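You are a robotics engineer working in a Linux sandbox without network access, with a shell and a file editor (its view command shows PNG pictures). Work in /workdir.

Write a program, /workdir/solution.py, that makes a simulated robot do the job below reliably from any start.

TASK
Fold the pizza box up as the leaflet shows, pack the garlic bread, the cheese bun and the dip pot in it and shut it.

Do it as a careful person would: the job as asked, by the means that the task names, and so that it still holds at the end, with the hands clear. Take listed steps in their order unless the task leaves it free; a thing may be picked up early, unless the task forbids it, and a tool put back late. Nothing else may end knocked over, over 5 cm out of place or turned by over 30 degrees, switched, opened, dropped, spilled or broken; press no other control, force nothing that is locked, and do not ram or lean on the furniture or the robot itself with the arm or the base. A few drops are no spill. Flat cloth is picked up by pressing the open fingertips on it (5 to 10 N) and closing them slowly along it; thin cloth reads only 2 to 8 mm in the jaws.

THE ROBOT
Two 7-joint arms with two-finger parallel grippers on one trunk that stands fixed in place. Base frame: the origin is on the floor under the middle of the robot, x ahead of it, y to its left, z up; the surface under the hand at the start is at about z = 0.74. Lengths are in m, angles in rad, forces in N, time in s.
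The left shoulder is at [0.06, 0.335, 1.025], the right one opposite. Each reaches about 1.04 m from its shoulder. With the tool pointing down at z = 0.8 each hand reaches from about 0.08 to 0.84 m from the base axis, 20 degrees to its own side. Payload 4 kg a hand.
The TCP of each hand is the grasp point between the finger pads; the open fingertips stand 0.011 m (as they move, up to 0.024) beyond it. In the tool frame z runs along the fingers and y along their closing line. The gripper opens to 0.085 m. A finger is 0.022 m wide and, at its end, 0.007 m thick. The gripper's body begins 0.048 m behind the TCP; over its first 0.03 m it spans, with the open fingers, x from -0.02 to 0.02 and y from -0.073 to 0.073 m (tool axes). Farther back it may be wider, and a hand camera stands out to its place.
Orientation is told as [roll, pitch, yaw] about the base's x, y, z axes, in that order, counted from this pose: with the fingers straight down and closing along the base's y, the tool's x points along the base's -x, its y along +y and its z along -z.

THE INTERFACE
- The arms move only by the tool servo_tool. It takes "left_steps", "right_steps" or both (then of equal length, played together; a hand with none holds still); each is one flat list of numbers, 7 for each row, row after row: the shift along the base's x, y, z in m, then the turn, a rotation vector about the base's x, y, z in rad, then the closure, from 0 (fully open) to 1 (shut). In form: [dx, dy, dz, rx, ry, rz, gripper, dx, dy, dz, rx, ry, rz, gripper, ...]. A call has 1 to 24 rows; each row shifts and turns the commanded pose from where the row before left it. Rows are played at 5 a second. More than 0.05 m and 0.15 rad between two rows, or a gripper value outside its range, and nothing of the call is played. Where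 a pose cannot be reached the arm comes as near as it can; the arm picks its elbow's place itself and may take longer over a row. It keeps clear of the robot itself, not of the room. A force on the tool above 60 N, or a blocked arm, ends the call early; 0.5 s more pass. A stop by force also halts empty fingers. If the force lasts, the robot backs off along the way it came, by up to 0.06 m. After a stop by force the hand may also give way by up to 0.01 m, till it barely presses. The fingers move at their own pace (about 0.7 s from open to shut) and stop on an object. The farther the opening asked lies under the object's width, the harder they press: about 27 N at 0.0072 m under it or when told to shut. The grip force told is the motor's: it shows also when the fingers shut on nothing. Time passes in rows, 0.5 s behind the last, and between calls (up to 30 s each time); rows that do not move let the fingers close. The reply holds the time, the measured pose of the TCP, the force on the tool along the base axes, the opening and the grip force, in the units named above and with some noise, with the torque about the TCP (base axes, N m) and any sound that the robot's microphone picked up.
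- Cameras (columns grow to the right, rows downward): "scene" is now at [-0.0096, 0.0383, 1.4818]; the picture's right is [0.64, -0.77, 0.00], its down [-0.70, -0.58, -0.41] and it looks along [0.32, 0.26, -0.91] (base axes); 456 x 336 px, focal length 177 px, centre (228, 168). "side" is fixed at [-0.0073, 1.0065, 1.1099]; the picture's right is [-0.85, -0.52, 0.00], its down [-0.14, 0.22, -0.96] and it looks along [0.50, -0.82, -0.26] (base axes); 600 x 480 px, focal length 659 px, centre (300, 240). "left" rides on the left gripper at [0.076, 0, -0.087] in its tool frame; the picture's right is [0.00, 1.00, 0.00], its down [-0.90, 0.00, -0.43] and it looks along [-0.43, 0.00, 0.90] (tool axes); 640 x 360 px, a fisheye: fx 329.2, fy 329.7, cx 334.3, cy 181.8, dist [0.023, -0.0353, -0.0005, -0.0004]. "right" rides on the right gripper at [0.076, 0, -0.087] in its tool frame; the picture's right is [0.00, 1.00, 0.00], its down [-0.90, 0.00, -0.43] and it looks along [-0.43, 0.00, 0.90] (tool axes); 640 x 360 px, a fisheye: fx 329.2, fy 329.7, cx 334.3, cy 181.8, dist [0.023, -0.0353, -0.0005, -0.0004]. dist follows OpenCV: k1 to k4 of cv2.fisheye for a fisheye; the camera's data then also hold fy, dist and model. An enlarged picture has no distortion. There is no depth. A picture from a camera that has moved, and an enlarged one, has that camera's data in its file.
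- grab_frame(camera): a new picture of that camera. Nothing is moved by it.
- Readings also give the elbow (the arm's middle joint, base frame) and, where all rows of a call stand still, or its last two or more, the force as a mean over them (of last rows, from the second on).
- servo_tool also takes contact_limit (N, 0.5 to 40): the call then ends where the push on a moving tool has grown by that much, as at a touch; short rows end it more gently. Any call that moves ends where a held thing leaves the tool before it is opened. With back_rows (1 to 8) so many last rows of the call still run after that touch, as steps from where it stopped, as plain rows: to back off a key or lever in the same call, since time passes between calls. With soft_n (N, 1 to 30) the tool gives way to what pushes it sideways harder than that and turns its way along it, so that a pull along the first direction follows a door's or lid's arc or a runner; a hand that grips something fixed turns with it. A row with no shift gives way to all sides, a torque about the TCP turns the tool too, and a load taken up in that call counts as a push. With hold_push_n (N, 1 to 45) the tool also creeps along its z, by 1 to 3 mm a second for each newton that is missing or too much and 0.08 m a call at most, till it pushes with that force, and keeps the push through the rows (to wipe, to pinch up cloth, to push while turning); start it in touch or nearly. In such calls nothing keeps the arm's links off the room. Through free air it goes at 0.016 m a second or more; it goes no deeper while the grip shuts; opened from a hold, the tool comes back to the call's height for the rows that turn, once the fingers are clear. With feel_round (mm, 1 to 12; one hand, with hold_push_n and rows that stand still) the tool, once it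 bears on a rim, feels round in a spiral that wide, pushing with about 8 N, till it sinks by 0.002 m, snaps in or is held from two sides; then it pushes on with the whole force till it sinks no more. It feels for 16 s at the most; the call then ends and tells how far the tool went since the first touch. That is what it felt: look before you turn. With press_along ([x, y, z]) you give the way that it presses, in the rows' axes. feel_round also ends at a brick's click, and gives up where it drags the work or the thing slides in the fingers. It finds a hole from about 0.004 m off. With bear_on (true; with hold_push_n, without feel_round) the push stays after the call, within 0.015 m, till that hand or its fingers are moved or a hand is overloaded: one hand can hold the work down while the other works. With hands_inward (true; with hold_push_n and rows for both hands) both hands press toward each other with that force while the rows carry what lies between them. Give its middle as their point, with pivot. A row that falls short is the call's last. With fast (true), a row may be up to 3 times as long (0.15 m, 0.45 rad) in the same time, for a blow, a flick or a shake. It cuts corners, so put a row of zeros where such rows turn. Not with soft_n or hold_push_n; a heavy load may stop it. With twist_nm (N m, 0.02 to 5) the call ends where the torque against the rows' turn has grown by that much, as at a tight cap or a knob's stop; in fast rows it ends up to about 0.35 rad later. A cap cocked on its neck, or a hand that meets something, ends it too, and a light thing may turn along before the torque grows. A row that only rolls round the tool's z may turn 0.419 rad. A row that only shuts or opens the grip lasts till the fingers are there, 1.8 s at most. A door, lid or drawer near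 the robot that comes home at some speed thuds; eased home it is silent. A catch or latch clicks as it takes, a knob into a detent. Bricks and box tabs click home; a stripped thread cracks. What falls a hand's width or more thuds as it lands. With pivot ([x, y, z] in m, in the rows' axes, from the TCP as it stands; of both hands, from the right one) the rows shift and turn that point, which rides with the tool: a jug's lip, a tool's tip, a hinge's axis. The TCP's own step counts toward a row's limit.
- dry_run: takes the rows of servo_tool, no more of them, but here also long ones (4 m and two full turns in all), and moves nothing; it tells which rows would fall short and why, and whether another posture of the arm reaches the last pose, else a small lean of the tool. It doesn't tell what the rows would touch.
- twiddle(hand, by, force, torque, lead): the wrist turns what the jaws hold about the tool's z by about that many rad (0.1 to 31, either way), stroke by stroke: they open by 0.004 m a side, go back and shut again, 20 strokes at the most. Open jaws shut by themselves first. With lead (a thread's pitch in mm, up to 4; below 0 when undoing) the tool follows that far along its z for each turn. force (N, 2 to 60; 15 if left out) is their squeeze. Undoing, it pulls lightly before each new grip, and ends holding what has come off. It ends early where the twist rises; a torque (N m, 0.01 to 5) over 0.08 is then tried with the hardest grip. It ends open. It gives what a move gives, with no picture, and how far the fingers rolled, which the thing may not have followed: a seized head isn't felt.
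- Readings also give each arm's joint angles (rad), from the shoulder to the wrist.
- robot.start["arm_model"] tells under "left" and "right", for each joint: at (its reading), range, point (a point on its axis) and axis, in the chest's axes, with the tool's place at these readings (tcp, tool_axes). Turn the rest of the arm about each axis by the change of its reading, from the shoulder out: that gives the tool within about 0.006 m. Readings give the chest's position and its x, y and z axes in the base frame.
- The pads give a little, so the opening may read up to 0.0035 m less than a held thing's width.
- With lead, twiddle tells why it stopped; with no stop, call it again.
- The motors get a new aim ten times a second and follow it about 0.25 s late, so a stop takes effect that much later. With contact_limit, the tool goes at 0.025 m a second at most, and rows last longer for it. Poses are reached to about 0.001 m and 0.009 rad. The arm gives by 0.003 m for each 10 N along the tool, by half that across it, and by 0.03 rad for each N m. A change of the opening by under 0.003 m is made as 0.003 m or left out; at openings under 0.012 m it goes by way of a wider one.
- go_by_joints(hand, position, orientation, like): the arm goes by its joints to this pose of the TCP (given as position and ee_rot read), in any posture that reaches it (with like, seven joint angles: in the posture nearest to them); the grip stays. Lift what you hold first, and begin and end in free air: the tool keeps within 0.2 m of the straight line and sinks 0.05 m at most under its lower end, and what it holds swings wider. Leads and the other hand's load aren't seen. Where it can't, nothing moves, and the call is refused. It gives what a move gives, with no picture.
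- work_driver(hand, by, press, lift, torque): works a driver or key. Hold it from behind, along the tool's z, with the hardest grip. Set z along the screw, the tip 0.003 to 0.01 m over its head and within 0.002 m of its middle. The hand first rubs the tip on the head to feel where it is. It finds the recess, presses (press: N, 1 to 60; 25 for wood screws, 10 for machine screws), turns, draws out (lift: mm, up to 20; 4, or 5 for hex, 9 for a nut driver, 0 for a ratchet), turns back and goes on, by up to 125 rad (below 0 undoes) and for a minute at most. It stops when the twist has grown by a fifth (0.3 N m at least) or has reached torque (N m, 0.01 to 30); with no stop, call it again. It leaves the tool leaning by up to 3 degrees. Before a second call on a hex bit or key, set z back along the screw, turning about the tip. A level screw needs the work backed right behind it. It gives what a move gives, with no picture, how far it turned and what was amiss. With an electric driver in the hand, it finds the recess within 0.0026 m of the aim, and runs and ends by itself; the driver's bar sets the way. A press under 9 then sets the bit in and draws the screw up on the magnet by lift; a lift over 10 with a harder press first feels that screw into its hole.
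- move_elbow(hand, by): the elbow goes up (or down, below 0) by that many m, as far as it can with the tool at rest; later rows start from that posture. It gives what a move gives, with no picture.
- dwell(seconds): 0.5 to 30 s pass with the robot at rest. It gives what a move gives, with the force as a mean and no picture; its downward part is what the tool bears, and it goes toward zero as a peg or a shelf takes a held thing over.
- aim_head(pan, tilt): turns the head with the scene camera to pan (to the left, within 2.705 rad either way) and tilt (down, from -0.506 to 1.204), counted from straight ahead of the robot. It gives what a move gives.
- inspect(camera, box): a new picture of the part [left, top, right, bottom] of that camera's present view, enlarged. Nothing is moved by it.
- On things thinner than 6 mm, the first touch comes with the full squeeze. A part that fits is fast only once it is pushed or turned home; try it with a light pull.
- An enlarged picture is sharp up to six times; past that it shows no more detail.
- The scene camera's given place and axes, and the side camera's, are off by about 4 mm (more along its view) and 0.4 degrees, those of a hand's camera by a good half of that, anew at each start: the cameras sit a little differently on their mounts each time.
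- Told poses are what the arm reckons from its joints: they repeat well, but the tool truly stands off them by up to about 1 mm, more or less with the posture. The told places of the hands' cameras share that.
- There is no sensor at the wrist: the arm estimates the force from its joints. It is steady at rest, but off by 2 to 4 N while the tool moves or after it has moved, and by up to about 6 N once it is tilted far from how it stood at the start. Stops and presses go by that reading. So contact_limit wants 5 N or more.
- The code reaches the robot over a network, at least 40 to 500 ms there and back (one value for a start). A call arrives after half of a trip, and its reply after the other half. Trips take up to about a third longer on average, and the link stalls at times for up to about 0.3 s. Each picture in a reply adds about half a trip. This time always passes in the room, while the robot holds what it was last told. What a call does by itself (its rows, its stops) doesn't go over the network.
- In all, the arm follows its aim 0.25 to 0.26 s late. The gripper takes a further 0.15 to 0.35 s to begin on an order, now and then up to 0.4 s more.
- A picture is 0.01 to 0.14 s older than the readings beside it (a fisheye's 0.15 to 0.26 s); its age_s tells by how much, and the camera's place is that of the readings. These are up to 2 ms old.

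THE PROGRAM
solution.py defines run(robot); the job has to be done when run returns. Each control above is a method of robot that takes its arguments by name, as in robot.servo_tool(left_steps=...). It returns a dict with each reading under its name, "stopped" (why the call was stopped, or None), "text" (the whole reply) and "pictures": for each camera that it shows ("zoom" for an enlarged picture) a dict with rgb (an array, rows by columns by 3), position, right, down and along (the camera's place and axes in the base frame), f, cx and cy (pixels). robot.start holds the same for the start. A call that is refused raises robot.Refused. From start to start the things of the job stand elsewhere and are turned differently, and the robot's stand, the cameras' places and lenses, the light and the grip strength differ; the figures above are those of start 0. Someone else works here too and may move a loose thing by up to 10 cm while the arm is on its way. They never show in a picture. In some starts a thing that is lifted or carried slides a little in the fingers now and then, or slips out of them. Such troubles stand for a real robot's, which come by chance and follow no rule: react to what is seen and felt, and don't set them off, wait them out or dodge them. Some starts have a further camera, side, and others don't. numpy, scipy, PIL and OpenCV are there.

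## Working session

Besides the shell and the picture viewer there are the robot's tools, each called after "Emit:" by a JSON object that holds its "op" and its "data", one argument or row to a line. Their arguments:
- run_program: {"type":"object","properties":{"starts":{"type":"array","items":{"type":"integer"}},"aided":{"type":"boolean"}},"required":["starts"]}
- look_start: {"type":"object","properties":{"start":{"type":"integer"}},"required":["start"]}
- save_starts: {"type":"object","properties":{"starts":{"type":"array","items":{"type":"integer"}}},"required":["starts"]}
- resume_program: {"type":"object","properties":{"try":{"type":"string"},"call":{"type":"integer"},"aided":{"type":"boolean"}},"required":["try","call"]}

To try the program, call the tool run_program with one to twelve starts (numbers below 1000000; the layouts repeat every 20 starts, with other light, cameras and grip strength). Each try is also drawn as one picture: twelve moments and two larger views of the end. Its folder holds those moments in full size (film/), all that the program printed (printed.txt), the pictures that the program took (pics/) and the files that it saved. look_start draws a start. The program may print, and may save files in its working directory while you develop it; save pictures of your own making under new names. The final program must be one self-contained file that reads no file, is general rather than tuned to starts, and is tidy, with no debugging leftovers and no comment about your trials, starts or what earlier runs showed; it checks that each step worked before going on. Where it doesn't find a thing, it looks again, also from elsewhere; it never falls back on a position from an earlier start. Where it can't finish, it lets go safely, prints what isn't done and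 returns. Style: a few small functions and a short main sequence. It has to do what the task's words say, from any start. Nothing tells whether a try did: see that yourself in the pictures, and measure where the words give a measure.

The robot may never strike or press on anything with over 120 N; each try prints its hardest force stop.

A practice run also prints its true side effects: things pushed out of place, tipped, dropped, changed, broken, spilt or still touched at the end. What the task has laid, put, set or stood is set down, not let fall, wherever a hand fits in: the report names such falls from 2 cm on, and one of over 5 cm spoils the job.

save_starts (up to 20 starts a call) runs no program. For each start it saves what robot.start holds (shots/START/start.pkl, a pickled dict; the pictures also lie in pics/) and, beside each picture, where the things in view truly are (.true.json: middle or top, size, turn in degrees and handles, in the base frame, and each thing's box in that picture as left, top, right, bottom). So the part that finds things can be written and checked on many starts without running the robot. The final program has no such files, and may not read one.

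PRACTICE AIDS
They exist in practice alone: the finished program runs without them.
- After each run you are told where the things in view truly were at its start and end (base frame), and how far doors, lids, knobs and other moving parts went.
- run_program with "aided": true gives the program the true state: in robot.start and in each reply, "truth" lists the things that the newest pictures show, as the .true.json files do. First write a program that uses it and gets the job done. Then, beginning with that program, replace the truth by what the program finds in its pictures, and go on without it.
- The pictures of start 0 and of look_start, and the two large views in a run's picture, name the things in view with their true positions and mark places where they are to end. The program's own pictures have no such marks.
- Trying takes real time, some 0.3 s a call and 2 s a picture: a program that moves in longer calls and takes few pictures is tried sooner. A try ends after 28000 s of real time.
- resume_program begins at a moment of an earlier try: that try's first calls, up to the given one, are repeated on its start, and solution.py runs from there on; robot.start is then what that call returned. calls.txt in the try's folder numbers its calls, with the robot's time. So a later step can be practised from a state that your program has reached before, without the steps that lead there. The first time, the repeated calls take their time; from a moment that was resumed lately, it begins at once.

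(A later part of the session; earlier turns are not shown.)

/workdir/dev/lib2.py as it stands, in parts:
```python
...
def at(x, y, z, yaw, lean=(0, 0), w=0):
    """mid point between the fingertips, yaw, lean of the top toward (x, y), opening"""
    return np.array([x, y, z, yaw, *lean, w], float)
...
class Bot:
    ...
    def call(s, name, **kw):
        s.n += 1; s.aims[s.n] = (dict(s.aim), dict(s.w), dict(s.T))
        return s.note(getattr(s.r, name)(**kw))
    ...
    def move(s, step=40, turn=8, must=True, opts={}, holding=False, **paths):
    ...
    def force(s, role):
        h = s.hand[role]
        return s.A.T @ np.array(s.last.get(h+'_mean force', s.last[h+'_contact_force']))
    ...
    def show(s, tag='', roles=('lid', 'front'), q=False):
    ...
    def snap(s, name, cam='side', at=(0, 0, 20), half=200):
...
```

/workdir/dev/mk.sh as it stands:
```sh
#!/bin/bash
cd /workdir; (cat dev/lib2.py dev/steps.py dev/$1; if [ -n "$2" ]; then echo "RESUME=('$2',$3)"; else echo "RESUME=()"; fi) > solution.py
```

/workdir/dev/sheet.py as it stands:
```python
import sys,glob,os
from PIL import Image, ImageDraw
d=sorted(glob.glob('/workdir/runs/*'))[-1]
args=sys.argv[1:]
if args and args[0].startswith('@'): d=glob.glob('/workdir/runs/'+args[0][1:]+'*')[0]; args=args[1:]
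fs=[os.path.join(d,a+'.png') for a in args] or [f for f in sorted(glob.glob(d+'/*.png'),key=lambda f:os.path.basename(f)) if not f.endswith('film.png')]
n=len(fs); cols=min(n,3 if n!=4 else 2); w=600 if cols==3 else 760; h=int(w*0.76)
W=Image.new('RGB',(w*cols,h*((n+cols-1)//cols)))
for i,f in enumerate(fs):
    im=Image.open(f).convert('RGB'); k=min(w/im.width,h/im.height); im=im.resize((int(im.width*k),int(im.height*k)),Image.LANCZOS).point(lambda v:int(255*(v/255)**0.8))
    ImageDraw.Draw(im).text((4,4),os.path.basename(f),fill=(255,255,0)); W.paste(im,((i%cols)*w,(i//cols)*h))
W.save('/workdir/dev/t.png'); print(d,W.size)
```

Emit:
{"op": "resume_program", "data": {
  "try": "046_start8",
  "call": 200,
  "aided": true
}}

```text
start 8: the program ran to its end; ended at 527 s after 56 calls; force stops 0; side effects: none; picture: runs/048_start8/film.png
truly, at the start (base frame, m): pizza box middle [0.463, 0.09, 0.741], turned -174.0 degrees; garlic bread middle [0.236, 0.094, 0.751], turned -81.0 degrees; pizza box inside top [0.463, 0.089, 0.743], turned -174.0 degrees; cheese bun middle [0.253, -0.045, 0.753], turned 25.0 degrees; dip pot middle [0.229, -0.185, 0.753], turned 29.0 degrees; pizza box left front ear middle [0.555, 0.214, 0.741], turned to -0.0 degrees (shut 90.0, open 0.0); pizza box front wall middle [0.451, 0.2, 0.741], turned to -0.0 degrees (shut 90.0, open 0.0); pizza box wall top middle [0.448, 0.228, 0.741], turned to -0.0 degrees (shut 90.0, open 0.0); pizza box inner wall middle [0.445, 0.254, 0.741], turned to 0.0 degrees (shut 90.0, open 0.0); pizza box left side middle [0.568, 0.102, 0.741], turned to 0.0 degrees (shut 90.0, open 0.0); pizza box lid flap middle [0.498, -0.225, 0.741], turned to 0.0 degrees (shut 90.0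, open 0.0); pizza box right front ear middle [0.346, 0.19, 0.741], turned to -0.0 degrees (shut 90.0, open 0.0); pizza box lid middle [0.487, -0.125, 0.741], turned to 0.0 degrees (shut 90.0, open 0.0); pizza box right side middle [0.358, 0.079, 0.741], turned to 0.0 degrees (shut 90.0, open 0.0); pizza box left lid wing middle [0.582, -0.117, 0.741], turned to 0.0 degrees (shut 90.0, open 0.0); pizza box right lid wing middle [0.392, -0.138, 0.741], turned to 0.0 degrees (shut 90.0, open 0.0)
truly, at the end (base frame, m): pizza box middle [0.468, 0.128, 0.741], turned -175.0 degrees; garlic bread middle [0.47, 0.079, 0.754], turned 5.0 degrees; pizza box inside top [0.469, 0.126, 0.743], turned -175.0 degrees; cheese bun middle [0.43, 0.149, 0.756], turned 27.0 degrees; dip pot middle [0.238, -0.241, 0.761], turned 12.0 degrees; pizza box lid flap middle [0.49, -0.114, 0.879], turned to 101.3 degrees (shut 90.0, open 0.0); pizza box wall top middle [0.461, 0.211, 0.79], turned to 89.6 degrees (shut 90.0, open 0.0); pizza box front wall middle [0.461, 0.214, 0.766], turned to 89.4 degrees (shut 90.0, open 0.0); pizza box inner wall middle [0.462, 0.207, 0.766], turned to 89.5 degrees (shut 90.0, open 0.0); pizza box left front ear middle [0.513, 0.215, 0.766], turned to 89.6 degrees (shut 90.0, open 0.0); pizza box right front ear middle [0.409, 0.206, 0.766], turned to 89.6 degrees (shut 90.0, open 0.0); pizza box lid middle [0.485, -0.063, 0.818], turned to -0.1 degrees (shut 90.0, open 0.0); pizza box right lid wing middle [0.394, -0.066, 0.83], turned to 42.6 degrees (shut 90.0, open 0.0); pizza box left side middle [0.55, 0.135, 0.766], turned to 89.9 degrees (shut 90.0, open 0.0); pizza box right side middle [0.387, 0.121, 0.766], turned to 89.2 degrees (shut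 90.0, open 0.0); pizza box left lid wing middle [0.575, -0.05, 0.83], turned to 43.0 degrees (shut 90.0, open 0.0)
truly, parts that move: pizza box left front ear turns from 90 (shut) to 0 (open) degrees: -0 at the start, -0 to 89.6 on the way, 89.6 at the end; pizza box front wall turns from 90 (shut) to 0 (open) degrees: -0 at the start, -0 to 89.4 on the way, 89.4 at the end; pizza box wall top turns from 90 (shut) to 0 (open) degrees: -0 at the start, -0 to 89.6 on the way, 89.6 at the end; pizza box inner wall turns from 90 (shut) to 0 (open) degrees: 0 at the start, 0 to 89.5 on the way, 89.5 at the end; pizza box left side turns from 90 (shut) to 0 (open) degrees: 0 at the start, 0 to 89.9 on the way, 89.9 at the end; pizza box lid flap turns from 90 (shut) to 0 (open) degrees: 0 at the start, 0 to 101.3 on the way, 101.3 at the end; pizza box right front ear turns from 90 (shut) to 0 (open) degrees: -0 at the start, -0 to 89.6 on the way, 89.6 at the end; pizza box lid turns from 90 (shut) to 0 (open) degrees: 0 at the start, -0.1 to 0.2 on the way, -0.1 at the end
garlic bread [-228.2   17.8   11. ] -96.17287542183874
  ask 43 open 0.0432 grip 0.1
  ask 42 open 0.0423 grip 0.1
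  ask 41 open 0.0416 grip 0.6
  ask 40 open 0.0384 grip 1.4
  ask 39 open 0.0369 grip 3.7
  F [ 0.6  0.6 -1.4] 3.2 [0.235, 0.094, 0.832]
#216 down F[-0.3 48.3 11.1] F[ 1  2 -1] o36 box[ 0.  -0.2] -0.1d t0 bw=37
#218 up F[ -1.   48.4 110.3] F[-1  1 -1] o50 box[-0.1 -0.2] -0.0d t0 bw=37
cheese bun [-218.   157.4   13. ] 0
  ask 55 open 0.0552 grip 0.1
  ask 54 open 0.0545 grip 0.0
  ask 53 open 0.0536 grip 0.5
  ask 52 open 0.0524 grip 0.6
  ask 51 open 0.0496 grip 1.4
   ! 228 stopped in row 8 (left hand): the held thing left the tool; the commanded pose is now the measured one
  ask 50 open 0.0508 grip 0.2
  ask 49 open 0.0492 grip 1.3
  F [-0.9  0.  -1.9] 1.5 [0.254, -0.045, 0.835]
#234 down F[-36.4 -24.9  11.8] F[ 1  3 -1] o49 box[ 0.  -0.2] -0.1d t0 bw=37
#236 up F[-35.8 -25.4 110.7] F[ 1  1 -3] o62 box[ 0.  -0.2] -0.1d t0 bw=37
dip pot [-248.9  296.1   13. ] 0
  ask 51 open 0.0532 grip 1.0
  ask 50 open 0.05 grip 0.0
  ask 49 open 0.0488 grip 0.0
  ask 48 open 0.048 grip 0.0
  ask 47 open 0.0467 grip 0.0
  ask 46 open 0.046 grip 0.0
  ask 45 open 0.0448 grip 0.1
  F [ 0.7  0.4 -6.1] 0.0 [0.238, -0.241, 0.761]
#251 down F[ 34.9 -24.8  12.5] F[ 0  1 -1] o45 box[ 5.7 -4.7] 2.1d t0 bw=36
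#253 up F[ 35.2 -25.5 111.3] F[ 1  1 -1] o58 box[ 5.7 -4.7] 2.1d t0 bw=36
```

```bash
cd /workdir && python3 dev/sheet.py
```

```text
/workdir/runs/048_start8 (1520, 1154)
```

View /workdir/dev/t.png

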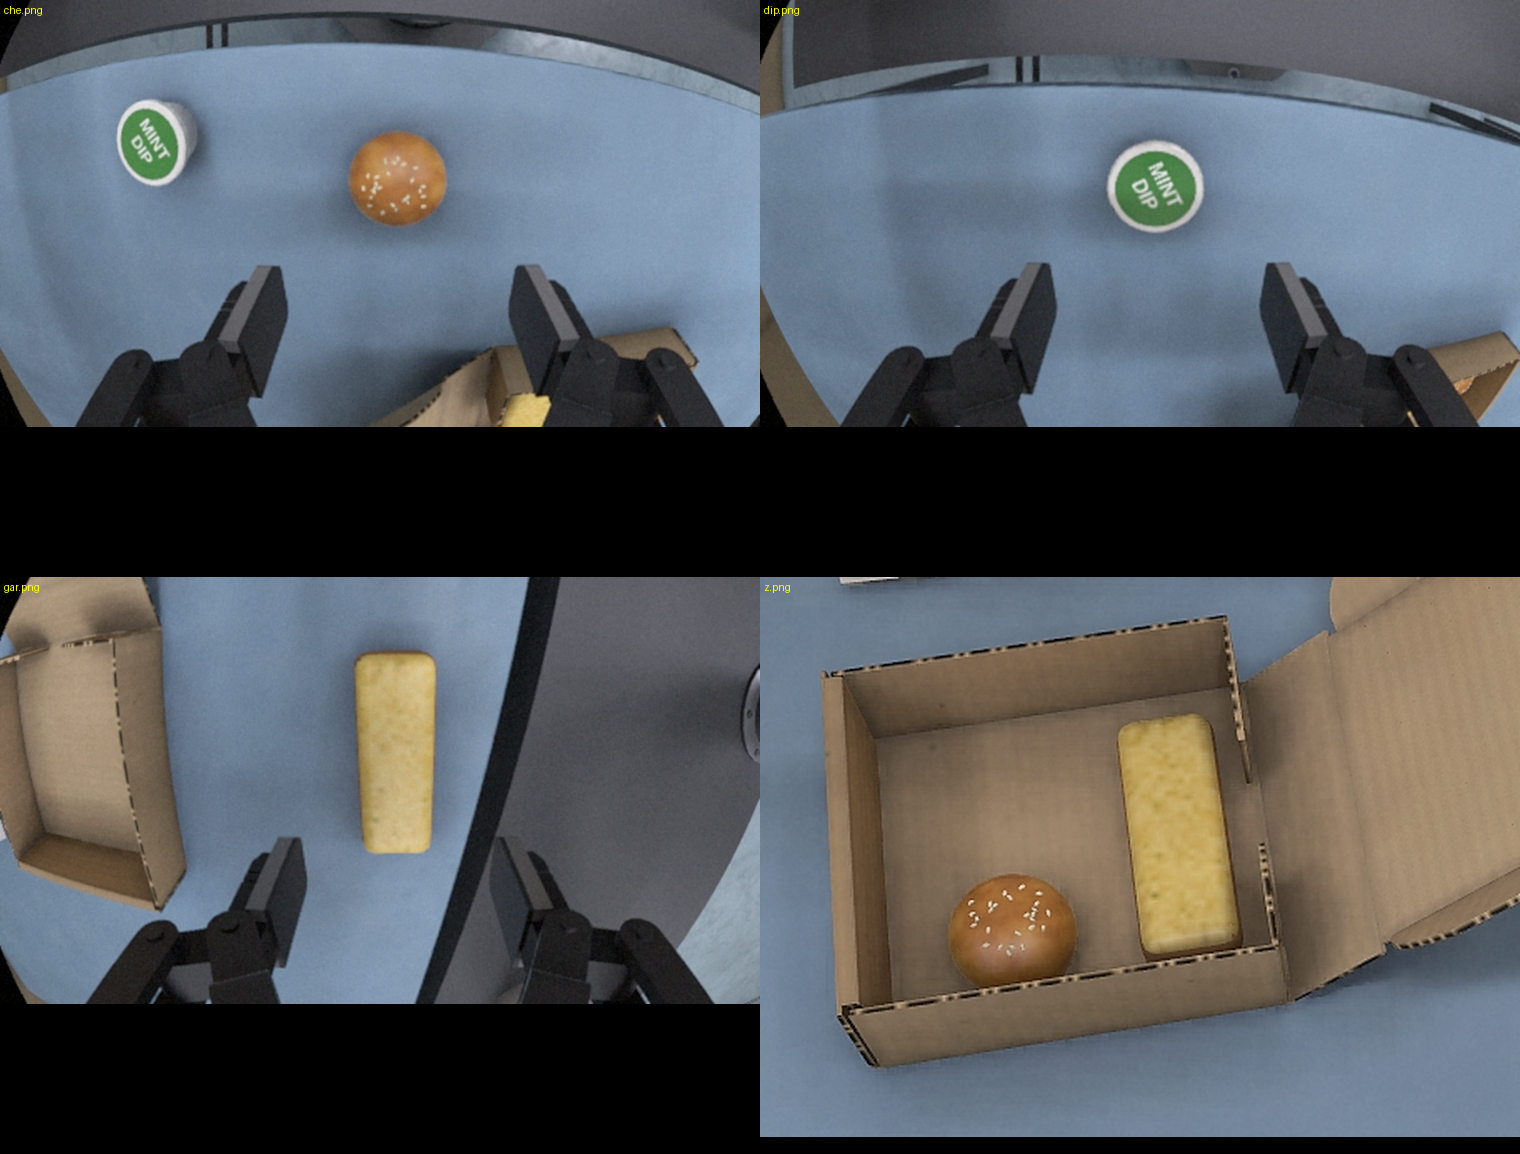

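View /workdir/runs/048_start8/film.png

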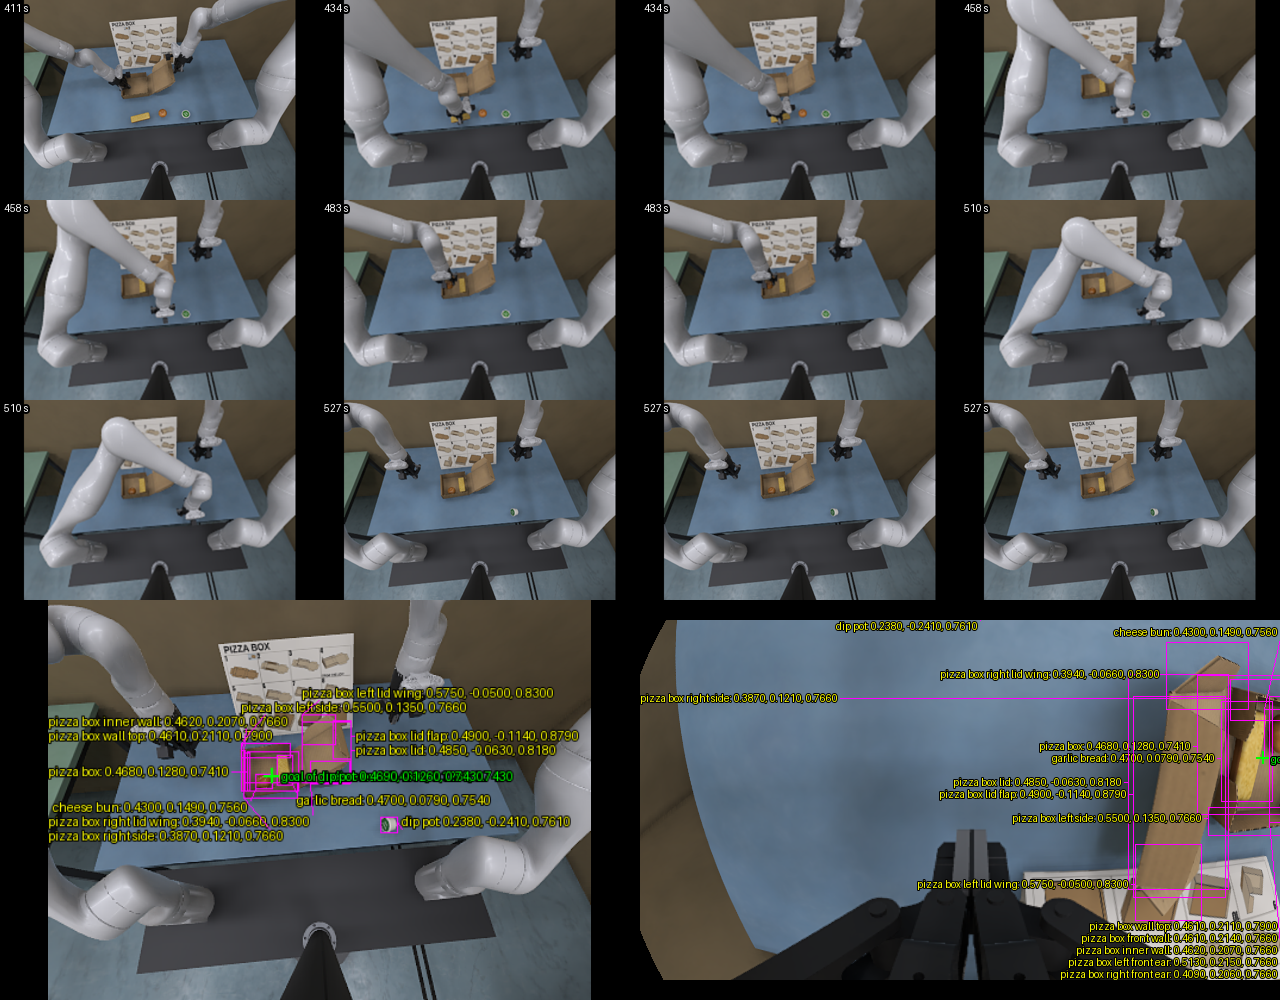

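```bash
cd /workdir && cat > dev/e17.py <<'EOF'
def main(b):
    b.watch = ('bw', 'l')
    b.move(front=at(0, -200, 150, 0))
    role = 'lid'; hnd = b.hand[role]
    mv = lambda p, **k: b.move(**{role: p}, **k)
    for name, W, goal in (('dip pot', 50, (36, -25)),):
        t = b.T[name]; c = b.A.T @ (np.array(t['centre'])*1000-b.O); yaw = 0
        G = lambda z, w: at(c[0], c[1], z, yaw, w=w)
        mv(G(200, W+20)); mv(G(50, W+20)); mv(G(9, W+20), step=20)
        b.call('dwell', seconds=1); f0 = b.force(role); b.show('at', [role]); print(b.T[name])
        for d in (-2, -1, 0, 1, 2, 3, 4, 5):
            mv([G(9, W+6)]*3+[G(9, W-d)]*5)
            g = b.last[hnd+'_grasp_force']; print('  ask', W-d, 'open', b.last[hnd+'_opening'], 'grip', g, b.T[name]['centre'], b.T[name]['tilt'])
            if g > 3.5: break
        mv(G(90, W-d), step=15, holding=True); b.call('dwell', seconds=1); print('  F', b.force(role)-f0, b.last[hnd+'_grasp_force'], b.T[name]['centre'])
        H = lambda z, w: at(*goal, z, 0, w=w)
        mv([at(-230, -25, 100, 0, w=W-d), H(100, W-d)], step=25, holding=True); mv(H(12.5, W-d), step=10, holding=True); b.show('down', [role])
        mv([H(12.5, W+8)]*5); mv(H(110, W+8), step=20); b.show('up', [role])
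    mv([at(0, -25, 260, 0), at(0, 330, 260, 90)]); b.snap('z', 'scene', (0, 30, 20), 160)
EOF
dev/mk.sh e17.py 048_start8 236
```

```text
(no output)
```

Emit:
{"op": "resume_program", "data": {
  "try": "048_start8",
  "call": 236,
  "aided": true
}}

```text
start 8: the program ran to its end; ended at 498 s after 5 calls; force stops 0; side effects: dip pot is still touched; picture: runs/049_start8/film.png
truly, at the start (base frame, m): pizza box middle [0.463, 0.09, 0.741], turned -174.0 degrees; garlic bread middle [0.236, 0.094, 0.751], turned -81.0 degrees; pizza box inside top [0.463, 0.089, 0.743], turned -174.0 degrees; cheese bun middle [0.253, -0.045, 0.753], turned 25.0 degrees; dip pot middle [0.229, -0.185, 0.753], turned 29.0 degrees; pizza box left front ear middle [0.555, 0.214, 0.741], turned to -0.0 degrees (shut 90.0, open 0.0); pizza box front wall middle [0.451, 0.2, 0.741], turned to -0.0 degrees (shut 90.0, open 0.0); pizza box wall top middle [0.448, 0.228, 0.741], turned to -0.0 degrees (shut 90.0, open 0.0); pizza box inner wall middle [0.445, 0.254, 0.741], turned to 0.0 degrees (shut 90.0, open 0.0); pizza box left side middle [0.568, 0.102, 0.741], turned to 0.0 degrees (shut 90.0, open 0.0); pizza box lid flap middle [0.498, -0.225, 0.741], turned to 0.0 degrees (shut 90.0, open 0.0); pizza box right front ear middle [0.346, 0.19, 0.741], turned to -0.0 degrees (shut 90.0, open 0.0); pizza box lid middle [0.487, -0.125, 0.741], turned to 0.0 degrees (shut 90.0, open 0.0); pizza box right side middle [0.358, 0.079, 0.741], turned to 0.0 degrees (shut 90.0, open 0.0); pizza box left lid wing middle [0.582, -0.117, 0.741], turned to 0.0 degrees (shut 90.0, open 0.0); pizza box right lid wing middle [0.392, -0.138, 0.741], turned to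 0.0 degrees (shut 90.0, open 0.0)
truly, at the end (base frame, m): pizza box middle [0.463, 0.123, 0.741], turned -177.0 degrees; garlic bread middle [0.464, 0.075, 0.754], turned 3.0 degrees; pizza box inside top [0.463, 0.122, 0.743], turned -177.0 degrees; cheese bun middle [0.427, 0.146, 0.756], turned 25.0 degrees; dip pot middle [0.241, -0.236, 0.758], turned 27.0 degrees; pizza box wall top middle [0.459, 0.207, 0.79], turned to 89.6 degrees (shut 90.0, open 0.0); pizza box front wall middle [0.459, 0.21, 0.766], turned to 89.4 degrees (shut 90.0, open 0.0); pizza box inner wall middle [0.459, 0.203, 0.766], turned to 89.5 degrees (shut 90.0, open 0.0); pizza box right lid wing middle [0.382, -0.067, 0.831], turned to 42.5 degrees (shut 90.0, open 0.0); pizza box left side middle [0.545, 0.127, 0.766], turned to 89.9 degrees (shut 90.0, open 0.0); pizza box right side middle [0.381, 0.119, 0.766], turned to 89.2 degrees (shut 90.0, open 0.0); pizza box lid middle [0.473, -0.067, 0.819], turned to -0.0 degrees (shut 90.0, open 0.0); pizza box lid flap middle [0.475, -0.118, 0.881], turned to 101.3 degrees (shut 90.0, open 0.0); pizza box right back ear middle [0.412, 0.037, 0.766], turned to 89.6 degrees (shut 90.0, open 0.0); pizza box back wall middle [0.468, 0.017, 0.756], turned to 36.7 degrees (shut 90.0, open 0.0); pizza box left back ear middle [0.522, 0.043, 0.766], turned to 91.2 degrees (shut 90.0, open 0.0)
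truly, parts that move: pizza box left front ear turns from 90 (shut) to 0 (open) degrees: -0 at the start, -0 to 89.6 on the way, 89.6 at the end; pizza box front wall turns from 90 (shut) to 0 (open) degrees: -0 at the start, -0 to 89.4 on the way, 89.4 at the end; pizza box wall top turns from 90 (shut) to 0 (open) degrees: -0 at the start, -0 to 89.6 on the way, 89.6 at the end; pizza box inner wall turns from 90 (shut) to 0 (open) degrees: 0 at the start, 0 to 89.5 on the way, 89.5 at the end; pizza box left side turns from 90 (shut) to 0 (open) degrees: 0 at the start, 0 to 89.9 on the way, 89.9 at the end; pizza box lid flap turns from 90 (shut) to 0 (open) degrees: 0 at the start, 0 to 101.3 on the way, 101.3 at the end; pizza box right front ear turns from 90 (shut) to 0 (open) degrees: -0 at the start, -0 to 89.6 on the way, 89.6 at the end; pizza box lid turns from 90 (shut) to 0 (open) degrees: 0 at the start, 0 to 0.2 on the way, -0 at the end
   ! 241 right hand out of reach, approached as far as the arm can: row 3 (row 3: joint 4 at its end (1 is at the shoulder); short by 0.014 m and 0.0 rad)
#241 ABORT L[-246.2  293.9   24.6] F[0 1 4] o71 F[  -0.3 -199.8  150.8] F[-2  2  0] o0 box[0. 0.] 0.0d t0 bw=37
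TROUBLE move
```

```bash
cd /workdir; ls; wc -l dev/*.py; cat dev/mk.sh
```

```text
dev
pics
runs
shots
solution.py
start0
   24 dev/e1.py
   11 dev/e10.py
   22 dev/e11.py
    8 dev/e12.py
   21 dev/e13.py
   12 dev/e14.py
   18 dev/e15.py
   17 dev/e16.py
   19 dev/e17.py
   46 dev/e2.py
   10 dev/e3.py
   15 dev/e4.py
   11 dev/e5.py
   17 dev/e6.py
   24 dev/e7.py
    4 dev/e8.py
    8 dev/e9.py
   20 dev/geo.py
   15 dev/geom_avg.py
   22 dev/lib0.py
   89 dev/lib1.py
  146 dev/lib2.py
   16 dev/ov.py
   35 dev/rec.py
   12 dev/sheet.py
  109 dev/steps.py
   13 dev/summ.py
  764 total
#!/bin/bash
cd /workdir; (cat dev/lib2.py dev/steps.py dev/$1; if [ -n "$2" ]; then echo "RESUME=('$2',$3)"; else echo "RESUME=()"; fi) > solution.py
```

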